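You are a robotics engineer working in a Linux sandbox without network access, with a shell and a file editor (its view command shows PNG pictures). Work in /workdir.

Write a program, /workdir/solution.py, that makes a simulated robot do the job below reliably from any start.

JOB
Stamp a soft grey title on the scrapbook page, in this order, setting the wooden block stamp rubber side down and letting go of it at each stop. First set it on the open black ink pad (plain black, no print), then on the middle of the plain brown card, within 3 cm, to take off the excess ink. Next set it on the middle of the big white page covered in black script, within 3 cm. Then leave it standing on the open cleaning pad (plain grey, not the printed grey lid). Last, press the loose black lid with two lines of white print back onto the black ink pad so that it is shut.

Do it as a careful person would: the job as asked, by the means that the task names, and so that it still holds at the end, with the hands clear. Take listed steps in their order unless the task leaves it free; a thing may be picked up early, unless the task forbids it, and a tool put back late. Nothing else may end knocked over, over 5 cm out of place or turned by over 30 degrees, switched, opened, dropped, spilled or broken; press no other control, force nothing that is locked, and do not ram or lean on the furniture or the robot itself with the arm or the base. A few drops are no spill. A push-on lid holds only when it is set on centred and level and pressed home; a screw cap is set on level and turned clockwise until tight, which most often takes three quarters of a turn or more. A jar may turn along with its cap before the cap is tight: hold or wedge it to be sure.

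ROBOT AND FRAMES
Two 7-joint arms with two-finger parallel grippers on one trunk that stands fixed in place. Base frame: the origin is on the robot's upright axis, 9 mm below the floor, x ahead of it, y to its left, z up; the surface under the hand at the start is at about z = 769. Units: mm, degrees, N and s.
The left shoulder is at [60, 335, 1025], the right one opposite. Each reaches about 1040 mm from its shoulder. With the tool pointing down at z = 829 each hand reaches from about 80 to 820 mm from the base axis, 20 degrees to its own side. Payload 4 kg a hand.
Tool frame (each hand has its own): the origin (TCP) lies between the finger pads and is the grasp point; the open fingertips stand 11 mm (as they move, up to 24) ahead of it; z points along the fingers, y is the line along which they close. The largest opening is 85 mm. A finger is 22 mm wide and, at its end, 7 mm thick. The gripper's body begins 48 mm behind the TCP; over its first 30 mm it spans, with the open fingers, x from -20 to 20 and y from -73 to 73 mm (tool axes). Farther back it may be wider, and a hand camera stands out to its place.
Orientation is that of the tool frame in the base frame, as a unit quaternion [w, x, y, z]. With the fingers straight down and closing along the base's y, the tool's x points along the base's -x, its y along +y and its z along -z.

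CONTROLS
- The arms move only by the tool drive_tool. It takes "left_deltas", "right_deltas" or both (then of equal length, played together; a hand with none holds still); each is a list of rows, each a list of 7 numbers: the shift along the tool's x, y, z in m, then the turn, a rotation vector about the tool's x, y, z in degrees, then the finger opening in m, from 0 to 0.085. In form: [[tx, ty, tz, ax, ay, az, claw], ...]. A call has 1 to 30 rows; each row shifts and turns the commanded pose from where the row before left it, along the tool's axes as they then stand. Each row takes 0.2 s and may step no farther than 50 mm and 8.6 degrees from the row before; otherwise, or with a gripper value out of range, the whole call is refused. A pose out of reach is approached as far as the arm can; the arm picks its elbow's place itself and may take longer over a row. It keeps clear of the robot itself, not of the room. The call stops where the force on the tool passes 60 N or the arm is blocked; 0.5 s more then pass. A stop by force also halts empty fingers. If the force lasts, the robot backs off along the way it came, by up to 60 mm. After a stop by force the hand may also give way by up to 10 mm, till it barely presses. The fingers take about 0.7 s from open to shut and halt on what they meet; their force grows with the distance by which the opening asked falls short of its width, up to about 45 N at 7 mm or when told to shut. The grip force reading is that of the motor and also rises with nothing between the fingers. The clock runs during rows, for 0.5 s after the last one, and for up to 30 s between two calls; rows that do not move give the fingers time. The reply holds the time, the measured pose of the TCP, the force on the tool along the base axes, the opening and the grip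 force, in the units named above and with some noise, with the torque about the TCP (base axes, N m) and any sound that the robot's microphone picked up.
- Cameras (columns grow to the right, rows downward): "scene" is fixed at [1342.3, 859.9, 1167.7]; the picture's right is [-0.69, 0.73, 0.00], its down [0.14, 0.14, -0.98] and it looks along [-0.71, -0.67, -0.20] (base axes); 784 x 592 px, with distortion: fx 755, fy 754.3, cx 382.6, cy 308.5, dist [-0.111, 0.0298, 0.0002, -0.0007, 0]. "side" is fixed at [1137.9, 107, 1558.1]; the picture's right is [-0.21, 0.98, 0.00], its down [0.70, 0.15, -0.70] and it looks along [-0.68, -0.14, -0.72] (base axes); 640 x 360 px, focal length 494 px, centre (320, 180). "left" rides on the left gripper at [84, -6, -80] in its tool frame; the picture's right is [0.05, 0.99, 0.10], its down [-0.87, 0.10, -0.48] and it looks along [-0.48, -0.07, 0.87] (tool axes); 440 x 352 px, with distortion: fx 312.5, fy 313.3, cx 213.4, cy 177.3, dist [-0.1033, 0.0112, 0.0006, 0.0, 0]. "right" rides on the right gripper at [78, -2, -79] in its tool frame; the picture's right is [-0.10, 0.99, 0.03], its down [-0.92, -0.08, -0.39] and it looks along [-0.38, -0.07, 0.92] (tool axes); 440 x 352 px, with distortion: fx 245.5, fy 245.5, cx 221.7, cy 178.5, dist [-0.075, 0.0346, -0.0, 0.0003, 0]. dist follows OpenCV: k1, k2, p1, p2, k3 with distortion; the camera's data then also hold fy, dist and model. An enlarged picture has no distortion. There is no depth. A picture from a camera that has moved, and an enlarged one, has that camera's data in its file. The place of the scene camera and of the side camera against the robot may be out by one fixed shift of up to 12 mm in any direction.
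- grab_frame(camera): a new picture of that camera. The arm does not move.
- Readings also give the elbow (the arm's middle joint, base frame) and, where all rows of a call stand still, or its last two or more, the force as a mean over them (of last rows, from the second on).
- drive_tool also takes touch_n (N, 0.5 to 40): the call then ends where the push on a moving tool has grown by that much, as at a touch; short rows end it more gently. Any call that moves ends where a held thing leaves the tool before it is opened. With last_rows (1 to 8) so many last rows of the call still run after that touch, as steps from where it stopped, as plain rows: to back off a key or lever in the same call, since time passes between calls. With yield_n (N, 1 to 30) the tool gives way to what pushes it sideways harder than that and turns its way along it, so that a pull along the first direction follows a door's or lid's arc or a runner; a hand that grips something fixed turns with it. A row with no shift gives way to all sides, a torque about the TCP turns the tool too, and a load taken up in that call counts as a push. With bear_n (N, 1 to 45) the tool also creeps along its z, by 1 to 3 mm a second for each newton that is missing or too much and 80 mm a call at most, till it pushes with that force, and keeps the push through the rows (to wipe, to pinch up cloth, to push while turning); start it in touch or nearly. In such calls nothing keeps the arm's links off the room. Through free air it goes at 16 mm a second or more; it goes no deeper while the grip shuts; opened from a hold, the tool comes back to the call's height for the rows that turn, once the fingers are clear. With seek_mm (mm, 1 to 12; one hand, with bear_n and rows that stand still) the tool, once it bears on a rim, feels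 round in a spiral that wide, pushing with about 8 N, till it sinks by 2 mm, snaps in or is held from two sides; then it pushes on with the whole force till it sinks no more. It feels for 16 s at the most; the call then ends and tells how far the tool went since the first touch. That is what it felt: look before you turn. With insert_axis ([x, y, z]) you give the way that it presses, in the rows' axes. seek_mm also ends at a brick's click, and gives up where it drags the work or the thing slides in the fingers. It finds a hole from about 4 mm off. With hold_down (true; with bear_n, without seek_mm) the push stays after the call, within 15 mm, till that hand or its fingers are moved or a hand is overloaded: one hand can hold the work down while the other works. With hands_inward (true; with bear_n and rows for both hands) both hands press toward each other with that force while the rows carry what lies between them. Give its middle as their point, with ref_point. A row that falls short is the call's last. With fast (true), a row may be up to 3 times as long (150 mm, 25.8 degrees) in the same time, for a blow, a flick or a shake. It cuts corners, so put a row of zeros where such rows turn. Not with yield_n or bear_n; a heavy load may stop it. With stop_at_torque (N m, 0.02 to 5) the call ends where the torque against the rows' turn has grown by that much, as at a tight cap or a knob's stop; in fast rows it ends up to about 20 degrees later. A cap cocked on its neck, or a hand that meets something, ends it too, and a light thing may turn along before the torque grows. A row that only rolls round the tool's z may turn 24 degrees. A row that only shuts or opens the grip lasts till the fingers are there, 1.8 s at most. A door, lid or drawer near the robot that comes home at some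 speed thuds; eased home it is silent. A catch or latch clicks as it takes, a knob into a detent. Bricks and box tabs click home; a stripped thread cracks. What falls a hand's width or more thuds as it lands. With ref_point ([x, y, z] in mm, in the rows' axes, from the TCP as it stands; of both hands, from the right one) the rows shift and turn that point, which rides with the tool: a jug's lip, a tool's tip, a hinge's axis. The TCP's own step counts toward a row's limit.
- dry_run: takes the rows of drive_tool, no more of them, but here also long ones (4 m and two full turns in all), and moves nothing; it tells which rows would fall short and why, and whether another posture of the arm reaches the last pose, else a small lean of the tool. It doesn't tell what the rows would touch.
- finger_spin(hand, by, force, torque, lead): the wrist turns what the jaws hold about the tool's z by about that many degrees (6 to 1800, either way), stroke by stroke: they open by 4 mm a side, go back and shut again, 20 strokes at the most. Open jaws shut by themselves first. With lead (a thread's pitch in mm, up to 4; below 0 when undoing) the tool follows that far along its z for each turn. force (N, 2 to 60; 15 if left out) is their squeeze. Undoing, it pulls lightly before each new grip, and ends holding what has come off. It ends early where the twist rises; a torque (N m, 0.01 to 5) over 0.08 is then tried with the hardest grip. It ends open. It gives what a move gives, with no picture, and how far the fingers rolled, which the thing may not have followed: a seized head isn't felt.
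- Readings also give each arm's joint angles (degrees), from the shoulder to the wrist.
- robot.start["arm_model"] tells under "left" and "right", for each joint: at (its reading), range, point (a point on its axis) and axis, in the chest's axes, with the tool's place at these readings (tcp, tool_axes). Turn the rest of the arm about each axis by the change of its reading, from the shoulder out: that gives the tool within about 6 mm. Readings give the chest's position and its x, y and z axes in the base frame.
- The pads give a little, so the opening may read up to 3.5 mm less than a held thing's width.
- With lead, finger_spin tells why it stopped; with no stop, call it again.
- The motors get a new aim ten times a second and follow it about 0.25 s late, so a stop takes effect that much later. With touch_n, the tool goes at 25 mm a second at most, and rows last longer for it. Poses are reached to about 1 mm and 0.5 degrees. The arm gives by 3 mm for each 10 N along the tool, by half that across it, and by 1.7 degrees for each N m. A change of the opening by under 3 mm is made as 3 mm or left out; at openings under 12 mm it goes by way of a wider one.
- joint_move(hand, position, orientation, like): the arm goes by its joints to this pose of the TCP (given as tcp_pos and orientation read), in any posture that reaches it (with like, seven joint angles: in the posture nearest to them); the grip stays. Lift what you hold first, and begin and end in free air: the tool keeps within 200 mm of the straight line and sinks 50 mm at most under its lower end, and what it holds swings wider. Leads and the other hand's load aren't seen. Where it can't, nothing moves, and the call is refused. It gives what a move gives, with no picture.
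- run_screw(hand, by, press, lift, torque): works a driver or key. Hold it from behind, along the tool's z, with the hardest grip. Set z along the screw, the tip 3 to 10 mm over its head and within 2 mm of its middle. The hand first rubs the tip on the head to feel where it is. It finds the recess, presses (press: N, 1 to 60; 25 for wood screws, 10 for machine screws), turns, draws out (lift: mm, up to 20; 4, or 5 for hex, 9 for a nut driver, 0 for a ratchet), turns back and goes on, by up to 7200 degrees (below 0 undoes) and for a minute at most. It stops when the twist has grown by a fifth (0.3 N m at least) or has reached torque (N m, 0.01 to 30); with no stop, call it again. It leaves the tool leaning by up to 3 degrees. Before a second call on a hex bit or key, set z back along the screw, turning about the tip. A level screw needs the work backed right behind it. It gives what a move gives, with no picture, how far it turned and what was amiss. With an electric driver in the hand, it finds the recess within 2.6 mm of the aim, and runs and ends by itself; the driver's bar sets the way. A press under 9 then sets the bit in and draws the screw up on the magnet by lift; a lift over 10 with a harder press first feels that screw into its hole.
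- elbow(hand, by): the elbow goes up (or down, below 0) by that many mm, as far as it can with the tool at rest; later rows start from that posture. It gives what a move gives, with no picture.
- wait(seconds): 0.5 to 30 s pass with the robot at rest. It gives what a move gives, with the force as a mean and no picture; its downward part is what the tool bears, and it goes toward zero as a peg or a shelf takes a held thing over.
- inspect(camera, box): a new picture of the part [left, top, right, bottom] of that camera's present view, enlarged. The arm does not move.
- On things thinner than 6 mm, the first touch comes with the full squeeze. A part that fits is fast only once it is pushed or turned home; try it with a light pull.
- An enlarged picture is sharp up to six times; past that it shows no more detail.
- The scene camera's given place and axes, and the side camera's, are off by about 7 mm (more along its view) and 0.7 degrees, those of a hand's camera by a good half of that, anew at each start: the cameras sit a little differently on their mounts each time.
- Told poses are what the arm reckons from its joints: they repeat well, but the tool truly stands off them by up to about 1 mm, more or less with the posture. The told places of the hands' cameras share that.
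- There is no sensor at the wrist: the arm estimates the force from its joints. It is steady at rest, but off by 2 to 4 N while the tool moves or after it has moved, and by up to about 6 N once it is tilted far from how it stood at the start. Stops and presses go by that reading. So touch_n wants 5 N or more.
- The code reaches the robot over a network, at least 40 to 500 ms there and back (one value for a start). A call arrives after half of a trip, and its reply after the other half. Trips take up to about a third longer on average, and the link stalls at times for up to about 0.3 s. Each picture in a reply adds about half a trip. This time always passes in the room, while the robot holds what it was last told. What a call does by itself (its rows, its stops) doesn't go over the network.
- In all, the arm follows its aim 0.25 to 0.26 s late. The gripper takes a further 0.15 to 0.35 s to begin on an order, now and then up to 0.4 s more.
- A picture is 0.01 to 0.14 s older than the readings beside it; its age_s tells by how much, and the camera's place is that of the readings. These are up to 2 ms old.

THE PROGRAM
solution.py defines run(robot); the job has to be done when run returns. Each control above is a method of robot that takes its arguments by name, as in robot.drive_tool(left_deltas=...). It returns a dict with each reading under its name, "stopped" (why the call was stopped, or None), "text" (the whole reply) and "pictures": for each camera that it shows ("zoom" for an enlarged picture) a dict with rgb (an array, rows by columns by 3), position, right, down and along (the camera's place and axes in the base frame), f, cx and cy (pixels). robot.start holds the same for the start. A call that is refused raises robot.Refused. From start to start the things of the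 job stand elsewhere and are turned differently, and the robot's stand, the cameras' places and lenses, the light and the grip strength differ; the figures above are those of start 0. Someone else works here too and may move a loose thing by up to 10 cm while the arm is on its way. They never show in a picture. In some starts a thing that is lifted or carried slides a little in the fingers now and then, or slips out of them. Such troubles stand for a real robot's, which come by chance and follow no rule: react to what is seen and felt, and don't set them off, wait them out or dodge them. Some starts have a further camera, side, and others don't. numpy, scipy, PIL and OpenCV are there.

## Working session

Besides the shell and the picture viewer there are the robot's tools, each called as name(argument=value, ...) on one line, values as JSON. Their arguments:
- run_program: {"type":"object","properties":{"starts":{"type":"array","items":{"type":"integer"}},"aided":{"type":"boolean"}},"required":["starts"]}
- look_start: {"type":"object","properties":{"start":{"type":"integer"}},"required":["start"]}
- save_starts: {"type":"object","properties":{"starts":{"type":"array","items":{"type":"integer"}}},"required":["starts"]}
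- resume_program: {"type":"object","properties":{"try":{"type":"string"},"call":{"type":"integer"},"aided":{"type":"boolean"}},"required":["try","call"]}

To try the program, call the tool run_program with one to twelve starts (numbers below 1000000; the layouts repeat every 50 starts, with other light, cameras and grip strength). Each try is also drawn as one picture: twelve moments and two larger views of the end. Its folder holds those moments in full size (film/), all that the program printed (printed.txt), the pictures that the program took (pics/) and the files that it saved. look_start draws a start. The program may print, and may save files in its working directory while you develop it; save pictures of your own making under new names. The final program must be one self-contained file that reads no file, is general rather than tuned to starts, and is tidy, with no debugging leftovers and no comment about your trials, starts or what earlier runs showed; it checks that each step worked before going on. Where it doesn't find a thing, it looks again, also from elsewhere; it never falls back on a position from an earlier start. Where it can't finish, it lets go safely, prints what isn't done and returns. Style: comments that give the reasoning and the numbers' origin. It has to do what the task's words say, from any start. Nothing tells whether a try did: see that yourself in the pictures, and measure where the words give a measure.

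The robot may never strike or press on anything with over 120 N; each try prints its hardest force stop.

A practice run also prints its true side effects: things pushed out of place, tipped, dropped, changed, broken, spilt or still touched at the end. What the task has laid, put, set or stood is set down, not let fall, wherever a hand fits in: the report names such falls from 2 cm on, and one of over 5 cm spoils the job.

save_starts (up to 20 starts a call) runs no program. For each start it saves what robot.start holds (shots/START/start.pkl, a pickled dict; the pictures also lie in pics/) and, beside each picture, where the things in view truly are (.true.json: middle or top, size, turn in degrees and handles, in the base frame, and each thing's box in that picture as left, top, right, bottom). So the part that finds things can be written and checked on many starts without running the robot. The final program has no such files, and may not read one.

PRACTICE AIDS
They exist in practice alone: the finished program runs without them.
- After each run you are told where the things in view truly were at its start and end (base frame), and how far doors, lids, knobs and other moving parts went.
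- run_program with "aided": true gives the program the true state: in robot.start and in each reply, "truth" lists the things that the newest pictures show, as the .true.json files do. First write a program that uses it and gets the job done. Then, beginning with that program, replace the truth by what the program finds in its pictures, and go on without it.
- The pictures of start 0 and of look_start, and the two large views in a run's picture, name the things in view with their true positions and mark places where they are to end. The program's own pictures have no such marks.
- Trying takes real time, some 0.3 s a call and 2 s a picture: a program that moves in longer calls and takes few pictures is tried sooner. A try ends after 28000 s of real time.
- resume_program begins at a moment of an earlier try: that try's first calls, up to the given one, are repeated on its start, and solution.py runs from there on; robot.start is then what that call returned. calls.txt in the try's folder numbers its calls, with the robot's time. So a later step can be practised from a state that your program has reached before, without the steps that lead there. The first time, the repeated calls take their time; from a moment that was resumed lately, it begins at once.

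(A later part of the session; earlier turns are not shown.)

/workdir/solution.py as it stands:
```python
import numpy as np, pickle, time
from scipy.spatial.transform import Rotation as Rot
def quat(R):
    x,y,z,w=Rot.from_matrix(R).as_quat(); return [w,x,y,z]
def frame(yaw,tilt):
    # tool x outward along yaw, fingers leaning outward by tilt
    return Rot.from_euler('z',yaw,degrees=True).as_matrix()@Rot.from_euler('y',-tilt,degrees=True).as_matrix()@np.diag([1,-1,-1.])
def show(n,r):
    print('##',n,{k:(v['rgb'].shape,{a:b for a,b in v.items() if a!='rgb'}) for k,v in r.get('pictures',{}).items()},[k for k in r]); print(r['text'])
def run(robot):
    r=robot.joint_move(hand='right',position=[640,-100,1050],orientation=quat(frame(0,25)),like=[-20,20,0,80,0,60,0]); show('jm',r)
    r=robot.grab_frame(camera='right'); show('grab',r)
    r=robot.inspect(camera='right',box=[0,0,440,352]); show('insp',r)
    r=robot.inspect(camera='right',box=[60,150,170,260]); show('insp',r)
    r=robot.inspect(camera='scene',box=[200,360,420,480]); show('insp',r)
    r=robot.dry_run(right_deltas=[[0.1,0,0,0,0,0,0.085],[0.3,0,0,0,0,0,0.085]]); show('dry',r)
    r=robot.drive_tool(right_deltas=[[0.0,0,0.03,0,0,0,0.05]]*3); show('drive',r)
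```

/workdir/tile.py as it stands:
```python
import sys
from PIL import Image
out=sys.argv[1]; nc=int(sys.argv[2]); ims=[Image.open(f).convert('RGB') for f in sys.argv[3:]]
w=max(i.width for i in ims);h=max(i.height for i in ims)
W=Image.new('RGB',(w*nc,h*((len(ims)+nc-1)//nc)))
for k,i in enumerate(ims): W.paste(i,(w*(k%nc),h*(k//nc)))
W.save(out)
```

View /workdir/pics/t.png

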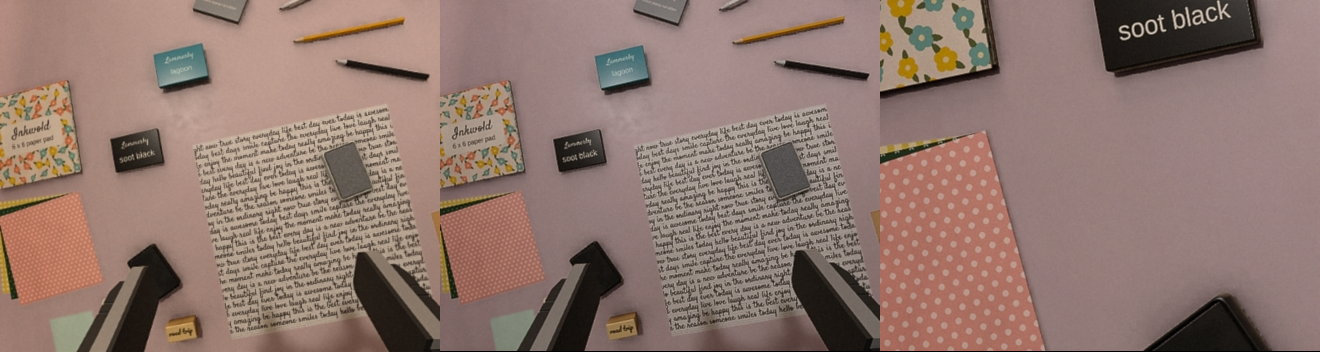

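```bash
cd /workdir; cat > exp_base.py <<'E'
import numpy as np, pickle, time, cv2
from scipy.spatial.transform import Rotation as Rot
def frame(yaw,lean):
    return Rot.from_euler('ZY',[yaw,-lean],degrees=True).as_matrix()@np.diag([1,-1,-1.])
def wrap(a,p=360): return (a+p/2)%p-p/2
def tip(w): return 11+np.sqrt(57.15**2-(w/2-5)**2)-43.1
class Hand:
    def __init__(s,robot,name,st):
        s.robot,s.name,s.st=robot,name,st
        s.yaw=-180 if name=='left' else 180; s.lean=0; s.w=85
        s.sh=np.array([60,335 if name=='left' else -335,1025.])
    def get(s,k): return s.st[s.name+'_'+k]
    @property
    def p(s): return np.array(s.get('tcp_pos'))
    @property
    def R(s):
        w,x,y,z=s.get('orientation'); return Rot.from_quat([x,y,z,w]).as_matrix()
    def rows(s,p,yaw,lean,w,step):
        p0,R0=s.p,s.R
        n=int(np.ceil(max(np.linalg.norm(p-p0)/step,np.hypot(yaw-s.yaw,lean-s.lean)/7.5,1)))
        rows=[];pp,Rp=p0,R0
        for i in range(1,n+1):
            t=i/n; q=p0+(p-p0)*t; R=frame(s.yaw+(yaw-s.yaw)*t,s.lean+(lean-s.lean)*t)
            rows.append([*(Rp.T@(q-pp)/1000),*Rot.from_matrix(Rp.T@R).as_rotvec(degrees=True),w/1000]); pp,Rp=q,R
        return [[float(v) for v in r] for r in rows]
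    def go(s,p=None,yaw=None,lean=None,w=None,step=40,**kw):
        p=s.p if p is None else np.array(p,float); yaw=s.yaw if yaw is None else yaw; lean=s.lean if lean is None else lean; w=s.w if w is None else w
        rows=s.rows(p,yaw,lean,w,step)
        for i in range(0,len(rows),30):
            r=s.robot.drive_tool(**{s.name+'_deltas':rows[i:i+30]},**kw); s.st.update(r)
            if r['stopped']: break
        s.yaw,s.lean,s.w=yaw,lean,w
        s.log(r,p)
        return r
    def log(s,r,p=None):
        extra={k:v for k,v in r.items() if not k.startswith(('left','right','chest','text','pictures','truth','time','stopped'))}
        print(r.get('time'),s.name,'aim',None if p is None else np.round(p,1),'at',s.p,'F',s.get('force'),'w',s.get('width'),s.get('grasp_force'),'q',np.round(s.get('joint angles')),r['stopped'],extra)
    def zoom(s,P,size):
        pic=s.robot.grab_frame(camera=s.name); c=pic['pictures'][s.name]
        d=np.array(P)-c['position']; z=d@c['along']; u=c['cx']+c['f']*(d@c['right'])/z; v=c['cy']+c['f']*(d@c['down'])/z; h=c['f']*size/z/2
        r=s.robot.inspect(camera=s.name,box=[int(max(0,u-h*1.25)),int(max(0,v-h)),int(min(440,u+h*1.25)),int(min(352,v+h))])
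        return r
def truth(r,T):
    t=r.get('truth'); t=t['things'] if isinstance(t,dict) else t
    for x in t or []: T[x['name']]=x
    return T
E
cat exp_base.py - > solution.py <<'E'
def run(robot):
    st=dict(robot.start); T=truth(st,{})
    L,Rr=Hand(robot,'left',st),Hand(robot,'right',st)
    z0=T['kraft card']['top_z']
    Rr.go([560,-420,1000],0,25)
    truth(robot.grab_frame(camera='right'),T); print({k:(v['centre'],v.get('size')) for k,v in T.items()})
    c=np.array(T['stamp cleaning pad']['centre']); Rr.go(c+[-30,0,70],0,10); Rr.zoom(c,85)
    Rr.go([400,-450,1000],0,0)
    L.go([500,160,1000],0,0)
    for n in ('black ink pad','road trip stamp','black ink pad lid'):
        c=np.array(T[n]['centre']); L.go(c+[-10,0,70],-20,0 if 'lid' not in n else 15); L.zoom(c,85)
    pad=np.array(T['black ink pad']['centre'])
    L.go(pad+[40,0,50],0,-15); L.zoom(pad,70)
    lid=np.array(T['black ink pad lid']['centre']); yaw=wrap(T['black ink pad lid']['yaw']+90,180)
    lean=15
    def low(w): return tip(w)*np.cos(np.radians(lean))+11*np.sin(np.radians(lean))
    def tcp(c,yaw,zb,w):
        R=frame(yaw,lean); p=np.array([c[0],c[1],0.])-R[:,2]*(tip(w)-3); p[2]=zb+low(w)+1; return p
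    g=tcp(lid,yaw,z0,79)
    L.go(g+[0,0,40],yaw,lean); L.go(g+[0,0,10]); robot.grab_frame(camera='left')
    L.go(g+[0,0,-8],step=1.5,touch_n=6); print('tip z',L.p[2]-low(85),z0)
    L.go(g); L.go(w=73); L.zoom(lid,90)
    L.go(g+[0,0,25],step=10); r=L.zoom(lid+[0,0,25],90); print(truth(r,T)['black ink pad lid'])
    yaw2=wrap(T['black ink pad']['yaw']+90,180)
    g=tcp(pad,yaw2,z0+7,79)
    L.go(g+[0,0,18],yaw2,step=25);robot.grab_frame(camera='left')
    L.go(g+[0,0,8]);r=L.zoom(pad,90); print(truth(r,T)['black ink pad lid'],T['black ink pad'])
    L.go(g+[0,0,-5],step=1,touch_n=6);r=L.zoom(pad,90); print(truth(r,T)['black ink pad lid'],T['black ink pad'])
    L.go(w=85); L.go(L.p+[0,0,40],step=10); r=L.zoom(pad,90); print(truth(r,T)['black ink pad lid'],T['black ink pad'])
    L.go([pad[0],pad[1],z0+60],lean=0,w=20)
    L.go([pad[0],pad[1],z0+35],step=1,touch_n=6)
    for i in range(6):
        r=L.go(L.p+[0,0,-2],step=1); print(truth(r,T)['black ink pad lid'])
    L.go(L.p+[0,0,60],step=10); r=L.zoom(pad,90); print(truth(r,T)['black ink pad lid'],T['black ink pad'])
E
```

```text
(no output)
```

run_program(starts=[0], aided=true)

```text
start 0: the program ran to its end; ended at 57 s after 53 calls; force stops 0; side effects: none; picture: runs/004_start0/film.png
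truly, at the start (base frame, mm): road trip stamp middle [480.0, 4.0, 782.0], turned -81.0 degrees; black ink pad middle [564.0, 43.0, 775.0], turned 32.0 degrees; kraft card middle [577.0, -426.0, 769.0], its own corners [[521.0, -396.0, 769.0], [533.0, -471.0, 769.0], [633.0, -455.0, 769.0], [621.0, -380.0, 769.0]], 100% lying open; script scrapbook page middle [622.0, -201.0, 769.0], its own corners [[453.0, -67.0, 769.0], [488.0, -370.0, 769.0], [791.0, -334.0, 769.0], [755.0, -32.0, 769.0]], 100% lying open; stamp cleaning pad middle [694.0, -259.0, 775.0], turned -164.0 degrees; paper burnisher middle [461.0, 99.0, 772.0], turned 24.0 degrees; mint card middle [449.0, 184.0, 769.0], its own corners [[392.0, 213.0, 769.0], [405.0, 138.0, 769.0], [505.0, 155.0, 769.0], [493.0, 230.0, 769.0]], 100% lying open; pink dotted paper middle [609.0, 221.0, 770.0], its own corners [[518.0, 279.0, 770.0], [550.0, 130.0, 770.0], [699.0, 163.0, 770.0], [667.0, 312.0, 770.0]], 100% lying open; green sprig paper middle [614.0, 229.0, 770.0], its own corners [[528.0, 295.0, 770.0], [548.0, 144.0, 769.0], [699.0, 164.0, 770.0], [680.0, 315.0, 770.0]], 100% lying open; glue stick cap middle [428.0, 368.0, 849.0], turned -101.0 degrees; yellow check paper middle [619.0, 238.0, 769.0], its own corners [[540.0, 311.0, 769.0], [546.0, 159.0, 769.0], [698.0, 165.0, 769.0], [692.0, 317.0, 769.0]], 100% lying open; embossing crank middle [596.0, 409.0, 892.0], turned to 0.0 degrees (shut 0.0, open 1440.0); glue stick middle [428.0, 368.0, 809.0], turned -101.0 degrees; ink dauber middle [381.0, 342.0, 797.0], turned -84.0 degrees; black ink pad lid middle [755.0, 57.0, 773.0], turned -84.0 degrees; long white offcut middle [410.0, -541.0, 767.0], its own corners [[392.0, -464.0, 767.0],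 [419.0, -620.0, 767.0], [428.0, -618.0, 767.0], [401.0, -462.0, 767.0]], 100% lying open
truly, at the end (base frame, mm): road trip stamp middle [480.0, 4.0, 782.0], turned -81.0 degrees; black ink pad middle [564.0, 43.0, 775.0], turned 32.0 degrees; kraft card middle [577.0, -426.0, 769.0], its own corners [[521.0, -396.0, 769.0], [533.0, -471.0, 769.0], [633.0, -455.0, 769.0], [621.0, -380.0, 769.0]], 100% lying open; script scrapbook page middle [622.0, -201.0, 769.0], its own corners [[453.0, -67.0, 769.0], [488.0, -370.0, 769.0], [791.0, -334.0, 769.0], [755.0, -32.0, 769.0]], 100% lying open; stamp cleaning pad middle [694.0, -259.0, 775.0], turned -164.0 degrees; black ink pad lid middle [563.0, 43.0, 781.0], turned -148.0 degrees; paper burnisher middle [461.0, 99.0, 772.0], turned 24.0 degrees; mint card middle [449.0, 184.0, 769.0], its own corners [[392.0, 213.0, 769.0], [405.0, 138.0, 769.0], [505.0, 155.0, 769.0], [493.0, 230.0, 769.0]], 100% lying open; pink dotted paper middle [609.0, 221.0, 770.0], its own corners [[518.0, 279.0, 770.0], [550.0, 130.0, 770.0], [699.0, 163.0, 770.0], [667.0, 312.0, 770.0]], 100% lying open; green sprig paper middle [614.0, 229.0, 770.0], its own corners [[528.0, 295.0, 770.0], [548.0, 144.0, 769.0], [699.0, 164.0, 770.0], [680.0, 315.0, 770.0]], 100% lying open; yellow check paper middle [619.0, 238.0, 769.0], its own corners [[540.0, 311.0, 769.0], [546.0, 159.0, 769.0], [698.0, 165.0, 769.0], [692.0, 317.0, 769.0]], 100% lying open; long white offcut middle [410.0, -541.0, 767.0], its own corners [[392.0, -464.0, 767.0], [419.0, -620.0, 767.0], [428.0, -618.0, 767.0], [401.0, -462.0, 767.0]], 100% lying open; sage flowered scrap middle [507.0, -602.0, 781.0], its own corners [[489.0, -586.0, 781.0], [489.0, -618.0,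 781.0], [525.0, -618.0, 782.0], [525.0, -586.0, 782.0]], 100% lying open; narrow paper strip middle [542.0, -586.0, 782.0], its own corners [[493.0, -578.0, 782.0], [492.0, -586.0, 781.0], [592.0, -594.0, 782.0], [592.0, -586.0, 782.0]], 100% lying open; black paper pennant middle [510.0, -618.0, 782.0], its own corners [[512.0, -604.0, 783.0], [502.0, -621.0, 782.0], [516.0, -623.0, 783.0], [512.0, -604.0, 783.0]], 100% lying open; black paper pennant middle [530.0, -604.0, 783.0], its own corners [[533.0, -591.0, 783.0], [522.0, -607.0, 783.0], [536.0, -610.0, 783.0], [533.0, -591.0, 783.0]], 100% lying open
truly, parts that move: embossing crank turns from 0 (shut) to 1440 (open) degrees: 0 at the start, 0 to 0 on the way, 0 at the end; paper pad's cover turns from 0 (shut) to 180 (open) degrees: -0 at the start, -0 to -0 on the way, -0 at the end
.  43. 829.] at [563.   43.5 827.9] F [-1.7, -0.2, -2.5] w 20.0 0.0 q [ 24.  49. -10.  74.   9.  58.  22.] None {}
49.6 left aim [564.  43. 804.] at [564.1  43.6 808.6] F [-1.5, 0.4, 0.0] w 20.0 0.0 q [ 24.  50. -10.  74.   9.  56.  22.] stopped in row 24 (left hand): the force on the tool changed by as much as was asked; the commanded pose now lies on the row's line, as far along as the tool got {}
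50.5 left aim [564.1  43.6 806.6] at [564.3  43.3 808.5] F [-2.2, 1.1, 2.6] w 20.0 0.1 q [ 24.  50. -10.  74.   9.  56.  22.] None {}
{'name': 'black ink pad lid', 'centre': [564.0, 43.0, 781.0], 'size': [79.0, 55.0, 8.0], 'yaw': -148.0, 'tilt': 0, 'foot_top_z': [777.0, 785.0]}
51.5 left aim [564.3  43.3 806.5] at [564.4  43.3 808.4] F [-1.7, 0.2, 5.1] w 20.0 0.1 q [ 24.  50. -10.  75.   9.  55.  22.] None {}
{'name': 'black ink pad lid', 'centre': [565.0, 42.0, 781.0], 'size': [79.0, 55.0, 8.0], 'yaw': -148.0, 'tilt': 0, 'foot_top_z': [777.0, 785.0]}
52.5 left aim [564.4  43.3 806.4] at [564.6  43.1 808.3] F [-3.3, 1.7, 8.5] w 20.0 0.2 q [ 24.  50. -10.  74.   9.  56.  22.] None {}
{'name': 'black ink pad lid', 'centre': [565.0, 42.0, 781.0], 'size': [79.0, 55.0, 8.0], 'yaw': -148.0, 'tilt': 0, 'foot_top_z': [777.0, 785.0]}
53.4 left aim [564.6  43.1 806.3] at [564.6  42.9 808.4] F [-4.3, 2.3, 11.3] w 20.4 0.0 q [ 24.  50. -10.  74.   9.  56.  22.] None {}
{'name': 'black ink pad lid', 'centre': [565.0, 42.0, 781.0], 'size': [79.0, 55.0, 8.0], 'yaw': -148.0, 'tilt': 0, 'foot_top_z': [777.0, 785.0]}
54.4 left aim [564.6  42.9 806.4] at [564.7  42.9 808.3] F [-5.6, 3.1, 14.7] w 20.4 1.4 q [ 24.  50. -10.  74.   9.  56.  22.] None {}
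{'name': 'black ink pad lid', 'centre': [565.0, 42.0, 781.0], 'size': [79.0, 55.0, 8.0], 'yaw': -148.0, 'tilt': 0, 'foot_top_z': [777.0, 785.0]}
55.3 left aim [564.7  42.9 806.3] at [564.8  42.8 808.2] F [-5.5, 3.8, 16.4] w 20.4 1.0 q [ 24.  50. -10.  74.   9.  56.  22.] None {}
{'name': 'black ink pad lid', 'centre': [565.0, 42.0, 781.0], 'size': [79.0, 55.0, 8.0], 'yaw': -148.0, 'tilt': 0, 'foot_top_z': [777.0, 785.0]}
57.1 left aim [564.8  42.8 868.2] at [564.1  43.4 856.7] F [-1.5, 0.5, -2.0] w 20.0 0.1 q [ 24.  47. -10.  71.   8.  63.  23.] None {}
{'name': 'black ink pad lid', 'centre': [563.0, 43.0, 781.0], 'size': [79.0, 55.0, 8.0], 'yaw': -148.0, 'tilt': 0, 'foot_top_z': [777.0, 785.0]} {'name': 'black ink pad', 'centre': [564.0, 43.0, 775.0], 'size': [76.0, 52.0, 12.0], 'yaw': 32.0, 'tilt': 0, 'foot_top_z': [769.0, 781.0]}
```

```bash
cd /workdir; sed -e "s/'size': \[[^]]*\], //g" runs/004_start0/printed.txt | head -28 | cut -c1-260; python3 tile.py pics/t.png 4 runs/004_start0/pics/*zoom.png $(ls runs/004_start0/pics/*left.png | sed -n '9,10p')
```

```text
5.6 right aim [ 560. -420. 1000.] at [ 560.6 -420.6 1000.2] F [-0.2, 0.0, 0.7] w 85.2 0.1 q [-35.  16. -27. 104.   5.  36.   8.] None {}
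{'road trip stamp': ([480.0, 4.0, 782.0], [44.0, 24.0, 26.0]), 'black ink pad': ([564.0, 43.0, 775.0], [76.0, 52.0, 12.0]), 'kraft card': ([577.0, -426.0, 769.0], None), 'script scrapbook page': ([622.0, -201.0, 769.0], None), 'stamp cleaning pad': ([694.0, -2
8.3 right aim [ 664. -259.  845.] at [ 662.9 -259.5  844.5] F [1.4, -2.2, -0.3] w 85.2 0.1 q [ -2.  46. -16.  80.  18.  47. -20.] None {}
11.6 right aim [ 400. -450. 1000.] at [ 401.1 -449.  1000.8] F [-1.1, -0.3, -0.1] w 85.2 0.1 q [-35.  11. -19. 104.   4.  66.  15.] None {}
17.0 left aim [ 500.  160. 1000.] at [500.  160.9 999.9] F [0.8, -1.3, -0.8] w 85.2 0.0 q [ 21.  24.  -0.  84.   0.  72. -21.] None {}
18.7 left aim [554.  43. 845.] at [554.1  41.8 844.6] F [0.3, 1.0, -0.6] w 85.2 0.0 q [ 28.  46.  -5.  75.   4.  59. -13.] None {}
20.1 left aim [470.   4. 852.] at [470.1   5.5 852.6] F [-1.2, -0.2, -0.9] w 85.2 0.1 q [ 35.  40.  -5.  86.   4.  54. -21.] None {}
22.2 left aim [745.  57. 843.] at [743.9  56.3 841.2] F [-1.7, 0.1, 0.8] w 85.2 0.1 q [20. 59. -4. 49.  5. 57. -4.] None {}
23.9 left aim [604.  43. 825.] at [604.5  42.9 825.9] F [-0.3, 0.7, -1.5] w 85.2 0.1 q [ 24.  65.  -3.  40.  -4.  89. -25.] None {}
25.8 left aim [752.3  56.7 825.9] at [752.   55.8 824.9] F [-0.9, -0.6, -2.3] w 85.2 0.1 q [ 26.  63.   5.  44.   3.  60. -31.] None {}
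26.7 left aim [752.3  56.7 795.9] at [752.8  56.3 795.7] F [-1.2, -0.8, -1.7] w 85.2 0.0 q [ 26.  65.   5.  46.   3.  57. -32.] None {}
29.7 left aim [752.3  56.7 777.9] at [751.7  56.8 781.1] F [-1.8, -0.5, 3.3] w 85.2 1.0 q [ 26.  66.   5.  47.   3.  55. -32.] None {}
tip z 767.6024613781414 769.0
30.6 left aim [752.3  56.7 785.9] at [753.2  56.7 782.4] F [-0.8, -0.8, -1.4] w 85.2 0.1 q [ 26.  66.   5.  46.   3.  56. -32.] None {}
31.9 left aim [753.2  56.7 782.4] at [753.2  56.6 784.1] F [0.4, -0.1, 1.2] w 79.2 30.4 q [ 26.  65.   5.  47.   3.  55. -32.] None {}
33.2 left aim [752.3  56.7 810.9] at [751.8  56.8 809.8] F [0.5, -2.4, -1.9] w 79.2 26.6 q [ 26.  64.   6.  45.   3.  58. -32.] None {}
{'name': 'black ink pad lid', 'centre': [754.0, 56.0, 798.0], 'yaw': -83.0, 'tilt': 0, 'foot_top_z': [794.0, 803.0]}
35.9 left aim [562.6  45.3 810.9] at [562.3  45.7 811. ] F [-0.1, -0.1, -0.7] w 79.2 26.5 q [ 12.  45. -22.  92.  13.  33.  22.] None {}
36.7 left aim [562.6  45.3 800.9] at [562.8  45.2 801. ] F [-1.2, 0.7, -0.9] w 79.2 26.7 q [ 12.  46. -21.  92.  14.  32.  22.] None {}
{'name': 'black ink pad lid', 'centre': [564.0, 43.0, 790.0], 'yaw': -148.0, 'tilt': 1, 'foot_top_z': [785.0, 794.0]} {'name': 'black ink pad', 'centre': [564.0, 43.0, 775.0], 'yaw': 32.0, 'tilt': 0, 'foot_top_z': [769.0, 781.0]}
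40.3 left aim [562.6  45.3 787.9] at [562.8  45.4 792.7] F [-1.7, 0.2, -0.8] w 79.2 26.8 q [ 12.  47. -21.  92.  14.  31.  22.] stopped in row 14 (left hand): the force on the tool changed by as much as was asked; the commanded pose now lies on the row's line,
{'name': 'black ink pad lid', 'centre': [564.0, 43.0, 782.0], 'yaw': -148.0, 'tilt': 0, 'foot_top_z': [777.0, 786.0]} {'name': 'black ink pad', 'centre': [563.0, 43.0, 775.0], 'yaw': 32.0, 'tilt': 0, 'foot_top_z': [769.0, 781.0]}
41.7 left aim [562.8  45.4 792.7] at [562.8  45.4 792.6] F [-1.7, 0.1, -1.5] w 85.2 0.0 q [ 12.  47. -21.  92.  14.  31.  22.] None {}
43.1 left aim [562.8  45.4 832.6] at [563.1  45.  833.5] F [-2.0, 0.9, -2.9] w 85.2 0.2 q [ 12.  43. -22.  91.  13.  36.  22.] None {}
{'name': 'black ink pad lid', 'centre': [564.0, 43.0, 781.0], 'yaw': -148.0, 'tilt': 0, 'foot_top_z': [777.0, 785.0]} {'name': 'black ink pad', 'centre': [563.0, 43.0, 775.0], 'yaw': 32.0, 'tilt': 0, 'foot_top_z': [769.0, 781.0]}
44.2 left aim [564.  43. 829.] at [563.   43.5 827.9] F [-1.7, -0.2, -2.5] w 20.0 0.0 q [ 24.  49. -10.  74.   9.  58.  22.] None {}
49.6 left aim [564.  43. 804.] at [564.1  43.6 808.6] F [-1.5, 0.4, 0.0] w 20.0 0.0 q [ 24.  50. -10.  74.   9.  56.  22.] stopped in row 24 (left hand): the force on the tool changed by as much as was asked; the commanded pose now lies on the row's line, as f
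50.5 left aim [564.1  43.6 806.6] at [564.3  43.3 808.5] F [-2.2, 1.1, 2.6] w 20.0 0.1 q [ 24.  50. -10.  74.   9.  56.  22.] None {}
```

View /workdir/pics/t.png

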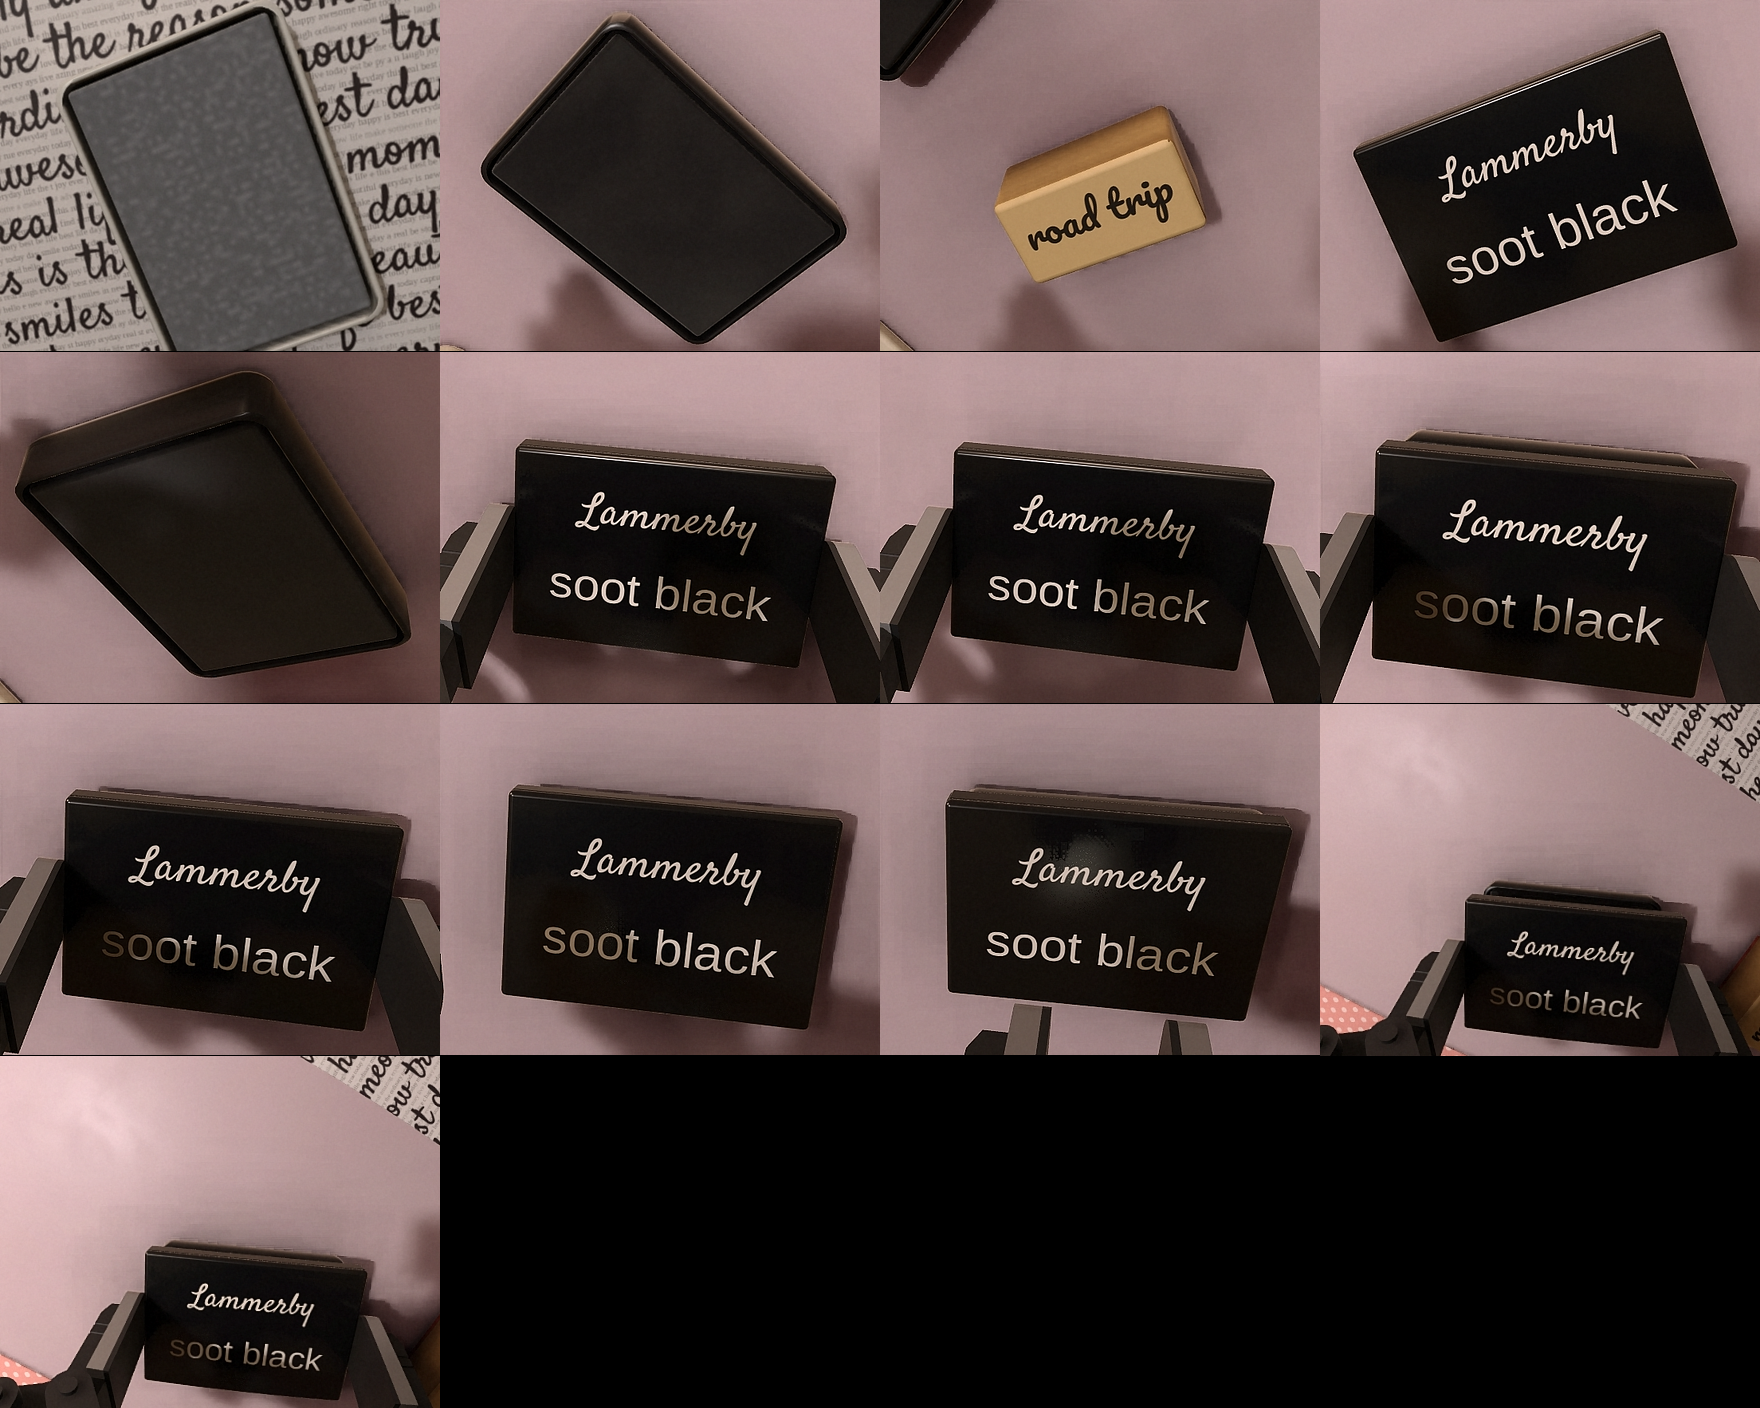

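```bash
cd /workdir; sed -n '30,47p' runs/004_start0/calls.txt | tr '\n' ';'; cat exp_base.py - > solution.py <<'E'
def sh(r,T):
    truth(r,T); a,b=T['black ink pad lid'],T['black ink pad']; print('    lid',a['centre'],a['yaw'],a['tilt'],a['foot_top_z'],'pad',b['centre'],b['yaw'])
def run(robot):
    st=dict(robot.start); T=truth(st,{})
    L=Hand(robot,'left',st); L.yaw=-58;L.lean=0;L.w=20
    for i in range(16):
        r=L.go(L.p+[0,0,-2],step=1); sh(r,T)
        if r['stopped']: break
    print(r['text'])
    L.go(L.p+[0,0,70],step=10); r=L.zoom([564,43,775],90); sh(r,T)
E
```

```text
30 33.4 s inspect;31 35.9 s drive_tool;32 35.9 s grab_frame;33 36.7 s drive_tool;34 36.8 s grab_frame;35 36.9 s inspect;36 40.3 s drive_tool;37 40.4 s grab_frame;38 40.4 s inspect;39 41.7 s drive_tool;40 43.1 s drive_tool;41 43.1 s grab_frame;42 43.2 s inspect;43 44.2 s drive_tool;44 49.6 s drive_tool;45 50.5 s drive_tool;46 51.5 s drive_tool;47 52.5 s drive_tool;
```

resume_program(try="004_start0", call=44, aided=true)

```text
start 0: the program ran to its end; ended at 67 s after 19 calls; force stops 0; side effects: none; picture: runs/005_start0/film.png
truly, at the start (base frame, mm): road trip stamp middle [480.0, 4.0, 782.0], turned -81.0 degrees; black ink pad middle [564.0, 43.0, 775.0], turned 32.0 degrees; kraft card middle [577.0, -426.0, 769.0], its own corners [[521.0, -396.0, 769.0], [533.0, -471.0, 769.0], [633.0, -455.0, 769.0], [621.0, -380.0, 769.0]], 100% lying open; script scrapbook page middle [622.0, -201.0, 769.0], its own corners [[453.0, -67.0, 769.0], [488.0, -370.0, 769.0], [791.0, -334.0, 769.0], [755.0, -32.0, 769.0]], 100% lying open; stamp cleaning pad middle [694.0, -259.0, 775.0], turned -164.0 degrees; paper burnisher middle [461.0, 99.0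, 772.0], turned 24.0 degrees; mint card middle [449.0, 184.0, 769.0], its own corners [[392.0, 213.0, 769.0], [405.0, 138.0, 769.0], [505.0, 155.0, 769.0], [493.0, 230.0, 769.0]], 100% lying open; pink dotted paper middle [609.0, 221.0, 770.0], its own corners [[518.0, 279.0, 770.0], [550.0, 130.0, 770.0], [699.0, 163.0, 770.0], [667.0, 312.0, 770.0]], 100% lying open; green sprig paper middle [614.0, 229.0, 770.0], its own corners [[528.0, 295.0, 770.0], [548.0, 144.0, 769.0], [699.0, 164.0, 770.0], [680.0, 315.0, 770.0]], 100% lying open; glue stick cap middle [428.0, 368.0, 849.0], turned -101.0 degrees; yellow check paper middle [619.0, 238.0, 769.0], its own corners [[540.0, 311.0, 769.0], [546.0, 159.0, 769.0], [698.0, 165.0, 769.0], [692.0, 317.0, 769.0]], 100% lying open; embossing crank middle [596.0, 409.0, 892.0], turned to 0.0 degrees (shut 0.0, open 1440.0); glue stick middle [428.0, 368.0, 809.0], turned -101.0 degrees; ink dauber middle [381.0, 342.0, 797.0], turned -84.0 degrees; black ink pad lid middle [755.0, 57.0, 773.0], turned -84.0 degrees; long white offcut middle [410.0, -541.0, 767.0], its own corners [[392.0, -464.0, 767.0], [419.0, -620.0, 767.0], [428.0, -618.0, 767.0], [401.0, -462.0, 767.0]], 100% lying open
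truly, at the end (base frame, mm): road trip stamp middle [480.0, 4.0, 782.0], turned -81.0 degrees; black ink pad middle [564.0, 42.0, 775.0], turned 32.0 degrees; kraft card middle [577.0, -426.0, 769.0], its own corners [[521.0, -396.0, 769.0], [533.0, -471.0, 769.0], [633.0, -455.0, 769.0], [621.0, -380.0, 769.0]], 100% lying open; script scrapbook page middle [622.0, -201.0, 769.0], its own corners [[453.0, -67.0, 769.0], [488.0, -370.0, 769.0], [791.0, -334.0, 769.0], [755.0, -32.0, 769.0]], 100% lying open; stamp cleaning pad middle [694.0, -259.0, 775.0], turned -164.0 degrees; black ink pad lid middle [564.0, 42.0, 780.0], turned -148.0 degrees; paper burnisher middle [461.0, 99.0, 772.0], turned 24.0 degrees; mint card middle [449.0, 184.0, 769.0], its own corners [[392.0, 213.0, 769.0], [405.0, 138.0, 769.0], [505.0, 155.0, 769.0], [493.0, 230.0, 769.0]], 100% lying open; pink dotted paper middle [609.0, 221.0, 770.0], its own corners [[518.0, 279.0, 770.0], [550.0, 130.0, 770.0], [699.0, 163.0, 770.0], [667.0, 312.0, 770.0]], 100% lying open; green sprig paper middle [614.0, 229.0, 770.0], its own corners [[528.0, 295.0, 770.0], [548.0, 144.0, 769.0], [699.0, 164.0, 770.0], [680.0, 315.0, 770.0]], 100% lying open; yellow check paper middle [619.0, 238.0, 769.0], its own corners [[540.0, 311.0, 769.0], [546.0, 159.0, 769.0], [698.0, 165.0, 769.0], [692.0, 317.0, 769.0]], 100% lying open; long white offcut middle [410.0, -541.0, 767.0], its own corners [[392.0, -464.0, 767.0], [419.0, -620.0, 767.0], [428.0, -618.0, 767.0], [401.0, -462.0, 767.0]], 100% lying open; sage flowered scrap middle [507.0, -602.0, 781.0], its own corners [[489.0, -586.0, 781.0], [489.0, -618.0, 781.0], [525.0, -618.0, 782.0], [525.0, -586.0, 782.0]], 100% lying open; narrow paper strip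 middle [542.0, -586.0, 782.0], its own corners [[493.0, -578.0, 782.0], [492.0, -586.0, 781.0], [592.0, -594.0, 782.0], [592.0, -586.0, 782.0]], 100% lying open; black paper pennant middle [510.0, -618.0, 782.0], its own corners [[512.0, -604.0, 783.0], [502.0, -621.0, 782.0], [516.0, -623.0, 783.0], [512.0, -604.0, 783.0]], 100% lying open; black paper pennant middle [530.0, -604.0, 783.0], its own corners [[533.0, -591.0, 783.0], [522.0, -607.0, 783.0], [536.0, -610.0, 783.0], [533.0, -591.0, 783.0]], 100% lying open
truly, parts that move: embossing crank turns from 0 (shut) to 1440 (open) degrees: 0 at the start, 0 to 0 on the way, 0 at the end; paper pad's cover turns from 0 (shut) to 180 (open) degrees: -0 at the start, -0 to -0 on the way, -0 at the end
.  56.  22.] None {}
    lid [565.0, 42.0, 780.0] -148.0 0 [776.0, 784.0] pad [565.0, 42.0, 775.0] 32.0
61.2 left aim [565.2  42.5 804.8] at [566.1  41.9 806.9] F [-9.3, 4.4, 28.7] w 18.0 6.4 q [ 24.  51. -10.  74.   9.  56.  22.] None {}
    lid [566.0, 42.0, 780.0] -148.0 0 [776.0, 784.0] pad [566.0, 42.0, 775.0] 32.0
62.1 left aim [566.1  41.9 804.9] at [566.4  41.8 806.9] F [-8.5, 4.1, 30.9] w 18.0 6.9 q [ 24.  51. -10.  74.   9.  56.  22.] None {}
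    lid [566.0, 41.0, 780.0] -148.0 0 [776.0, 784.0] pad [566.0, 41.0, 775.0] 32.0
63.1 left aim [566.4  41.8 804.9] at [566.6  41.7 806.9] F [-9.5, 5.4, 34.2] w 18.0 6.0 q [ 24.  51. -10.  74.   9.  56.  22.] None {}
    lid [566.0, 41.0, 780.0] -148.0 0 [776.0, 784.0] pad [566.0, 41.0, 775.0] 32.0
64.0 left aim [566.6  41.7 804.9] at [566.5  41.6 806.9] F [-10.5, 5.8, 37.2] w 18.0 6.0 q [ 24.  51. -10.  74.   9.  56.  22.] None {}
    lid [566.0, 41.0, 780.0] -148.0 0 [776.0, 784.0] pad [566.0, 41.0, 775.0] 32.0
65.0 left aim [566.5  41.6 804.9] at [566.6  41.4 806.9] F [-10.4, 5.5, 39.9] w 18.0 5.8 q [ 25.  51. -10.  74.   9.  56.  22.] None {}
    lid [567.0, 41.0, 780.0] -148.0 0 [776.0, 784.0] pad [567.0, 41.0, 775.0] 32.0
65.9 left aim [566.6  41.4 804.9] at [566.7  41.3 806.9] F [-11.3, 6.1, 43.0] w 18.0 6.2 q [ 25.  51. -10.  74.   9.  56.  22.] None {}
    lid [567.0, 41.0, 780.0] -148.0 0 [776.0, 784.0] pad [567.0, 41.0, 775.0] 32.0
time: 65.9
left_tcp_pos: [566.7, 41.3, 806.9]
left_orientation: [-0.002, 0.875, -0.484, 0.001]
left_force: [-11.3, 6.1, 43.0]
left_ft_torque: [0.18, 0.08, -0.25]
left_width: 18.0
left_grasp_force: 6.2
left_joint angles: [24.6, 51.0, -9.7, 73.6, 9.2, 56.1, 22.0]
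left_elbow: [359.1, 199.0, 1290.1]
right_tcp_pos: [400.3, -449.2, 1001.1]
right_orientation: [0.004, 1.0, 0.001, 0.0]
right_force: [-0.5, -0.6, 0.3]
right_ft_torque: [0.0, -0.04, 0.12]
right_width: 85.2
right_grasp_force: 0.1
right_joint angles: [-35.4, 11.2, -19.4, 103.5, 4.4, 65.9, 14.7]
right_elbow: [122.1, -380.8, 1437.9]
left joints allow a turn about the tool's z of: [180.0, -240.0]
chest position: [-1.0, 0.0, 1025.0]
chest axes: [[1.0, 0.0, 0.0011], [0.0, 1.0, -0.0001], [-0.0011, 0.0001, 1.0]]
67.2 left aim [566.7  41.3 876.9] at [563.9  43.2 822.7] F [-0.2, -1.2, -2.2] w 19.6 0.0 q [ 24.  50. -10.  73.   9.  59.  22.] stopped in row 5 (left hand): the held thing left the tool; the commanded pose is now the measured one {}
    lid [564.0, 42.0, 780.0] -148.0 0 [776.0, 784.0] pad [564.0, 42.0, 775.0] 32.0
```

```bash
cd /workdir; d=$(ls -d runs/* | tail -1); cut -c1-220 $d/printed.txt | grep -v '^right_\|^chest'
```

```text
50.5 left aim [564.   43.6 806.8] at [564.2  43.3 808.7] F [-2.2, 1.1, 2.6] w 20.0 0.1 q [ 24.  50. -10.  74.   9.  56.  22.] None {}
    lid [564.0, 43.0, 781.0] -148.0 0 [777.0, 785.0] pad [564.0, 43.0, 775.0] 32.0
51.5 left aim [564.2  43.3 806.7] at [564.3  43.3 808.6] F [-1.7, 0.2, 5.1] w 20.0 0.0 q [ 24.  50. -10.  75.   9.  55.  22.] None {}
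    lid [565.0, 42.0, 781.0] -148.0 0 [777.0, 785.0] pad [564.0, 43.0, 775.0] 32.0
52.5 left aim [564.3  43.3 806.6] at [564.5  43.1 808.5] F [-3.3, 1.7, 8.5] w 20.0 0.1 q [ 24.  50. -10.  74.   9.  56.  22.] None {}
    lid [565.0, 42.0, 781.0] -148.0 0 [777.0, 785.0] pad [564.0, 43.0, 775.0] 32.0
53.4 left aim [564.5  43.1 806.5] at [564.6  42.9 808.1] F [-4.3, 2.3, 11.3] w 20.4 0.6 q [ 24.  50. -10.  74.   9.  56.  22.] None {}
    lid [565.0, 42.0, 781.0] -148.0 0 [777.0, 785.0] pad [564.0, 43.0, 775.0] 32.0
54.4 left aim [564.6  42.9 806.1] at [564.7  42.9 808. ] F [-5.6, 3.1, 14.7] w 20.4 1.5 q [ 24.  50. -10.  74.   9.  56.  22.] None {}
    lid [565.0, 42.0, 781.0] -148.0 0 [777.0, 785.0] pad [565.0, 42.0, 775.0] 32.0
55.3 left aim [564.7  42.9 806. ] at [564.8  42.8 807.9] F [-5.4, 3.8, 16.7] w 20.4 0.7 q [ 24.  50. -10.  74.   9.  56.  22.] None {}
    lid [565.0, 42.0, 781.0] -148.0 0 [777.0, 785.0] pad [565.0, 42.0, 775.0] 32.0
56.3 left aim [564.8  42.8 805.9] at [565.   42.8 807.8] F [-6.1, 4.3, 19.4] w 20.8 2.0 q [ 24.  51. -10.  74.   9.  56.  22.] None {}
    lid [565.0, 42.0, 781.0] -148.0 0 [777.0, 785.0] pad [565.0, 42.0, 775.0] 32.0
57.2 left aim [565.   42.8 805.8] at [564.9  43.  807. ] F [-6.5, 3.9, 20.5] w 20.8 2.8 q [ 24.  51. -10.  74.   9.  56.  22.] None {'heard': 'snap'}
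    lid [565.0, 42.0, 780.0] -148.0 0 [776.0, 784.0] pad [565.0, 42.0, 775.0] 32.0
58.2 left aim [564.9  43.  805. ] at [565.3  42.8 806.8] F [-7.8, 5.2, 24.3] w 20.8 3.2 q [ 24.  51. -10.  74.   9.  56.  22.] None {}
    lid [565.0, 42.0, 780.0] -148.0 0 [776.0, 784.0] pad [565.0, 42.0, 775.0] 32.0
59.7 left aim [565.3  42.8 804.8] at [565.2  42.5 806.8] F [-9.2, 4.5, 27.2] w 18.4 8.1 q [ 25.  51. -10.  74.   9.  56.  22.] None {}
    lid [565.0, 42.0, 780.0] -148.0 0 [776.0, 784.0] pad [565.0, 42.0, 775.0] 32.0
61.2 left aim [565.2  42.5 804.8] at [566.1  41.9 806.9] F [-9.3, 4.4, 28.7] w 18.0 6.4 q [ 24.  51. -10.  74.   9.  56.  22.] None {}
    lid [566.0, 42.0, 780.0] -148.0 0 [776.0, 784.0] pad [566.0, 42.0, 775.0] 32.0
62.1 left aim [566.1  41.9 804.9] at [566.4  41.8 806.9] F [-8.5, 4.1, 30.9] w 18.0 6.9 q [ 24.  51. -10.  74.   9.  56.  22.] None {}
    lid [566.0, 41.0, 780.0] -148.0 0 [776.0, 784.0] pad [566.0, 41.0, 775.0] 32.0
63.1 left aim [566.4  41.8 804.9] at [566.6  41.7 806.9] F [-9.5, 5.4, 34.2] w 18.0 6.0 q [ 24.  51. -10.  74.   9.  56.  22.] None {}
    lid [566.0, 41.0, 780.0] -148.0 0 [776.0, 784.0] pad [566.0, 41.0, 775.0] 32.0
64.0 left aim [566.6  41.7 804.9] at [566.5  41.6 806.9] F [-10.5, 5.8, 37.2] w 18.0 6.0 q [ 24.  51. -10.  74.   9.  56.  22.] None {}
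    lid [566.0, 41.0, 780.0] -148.0 0 [776.0, 784.0] pad [566.0, 41.0, 775.0] 32.0
65.0 left aim [566.5  41.6 804.9] at [566.6  41.4 806.9] F [-10.4, 5.5, 39.9] w 18.0 5.8 q [ 25.  51. -10.  74.   9.  56.  22.] None {}
    lid [567.0, 41.0, 780.0] -148.0 0 [776.0, 784.0] pad [567.0, 41.0, 775.0] 32.0
65.9 left aim [566.6  41.4 804.9] at [566.7  41.3 806.9] F [-11.3, 6.1, 43.0] w 18.0 6.2 q [ 25.  51. -10.  74.   9.  56.  22.] None {}
    lid [567.0, 41.0, 780.0] -148.0 0 [776.0, 784.0] pad [567.0, 41.0, 775.0] 32.0
time: 65.9
left_tcp_pos: [566.7, 41.3, 806.9]
left_orientation: [-0.002, 0.875, -0.484, 0.001]
left_force: [-11.3, 6.1, 43.0]
left_ft_torque: [0.18, 0.08, -0.25]
left_width: 18.0
left_grasp_force: 6.2
left_joint angles: [24.6, 51.0, -9.7, 73.6, 9.2, 56.1, 22.0]
left_elbow: [359.1, 199.0, 1290.1]
left joints allow a turn about the tool's z of: [180.0, -240.0]
67.2 left aim [566.7  41.3 876.9] at [563.9  43.2 822.7] F [-0.2, -1.2, -2.2] w 19.6 0.0 q [ 24.  50. -10.  73.   9.  59.  22.] stopped in row 5 (left hand): the held thing left the tool; the commanded pose is now the me
    lid [564.0, 42.0, 780.0] -148.0 0 [776.0, 784.0] pad [564.0, 42.0, 775.0] 32.0
```

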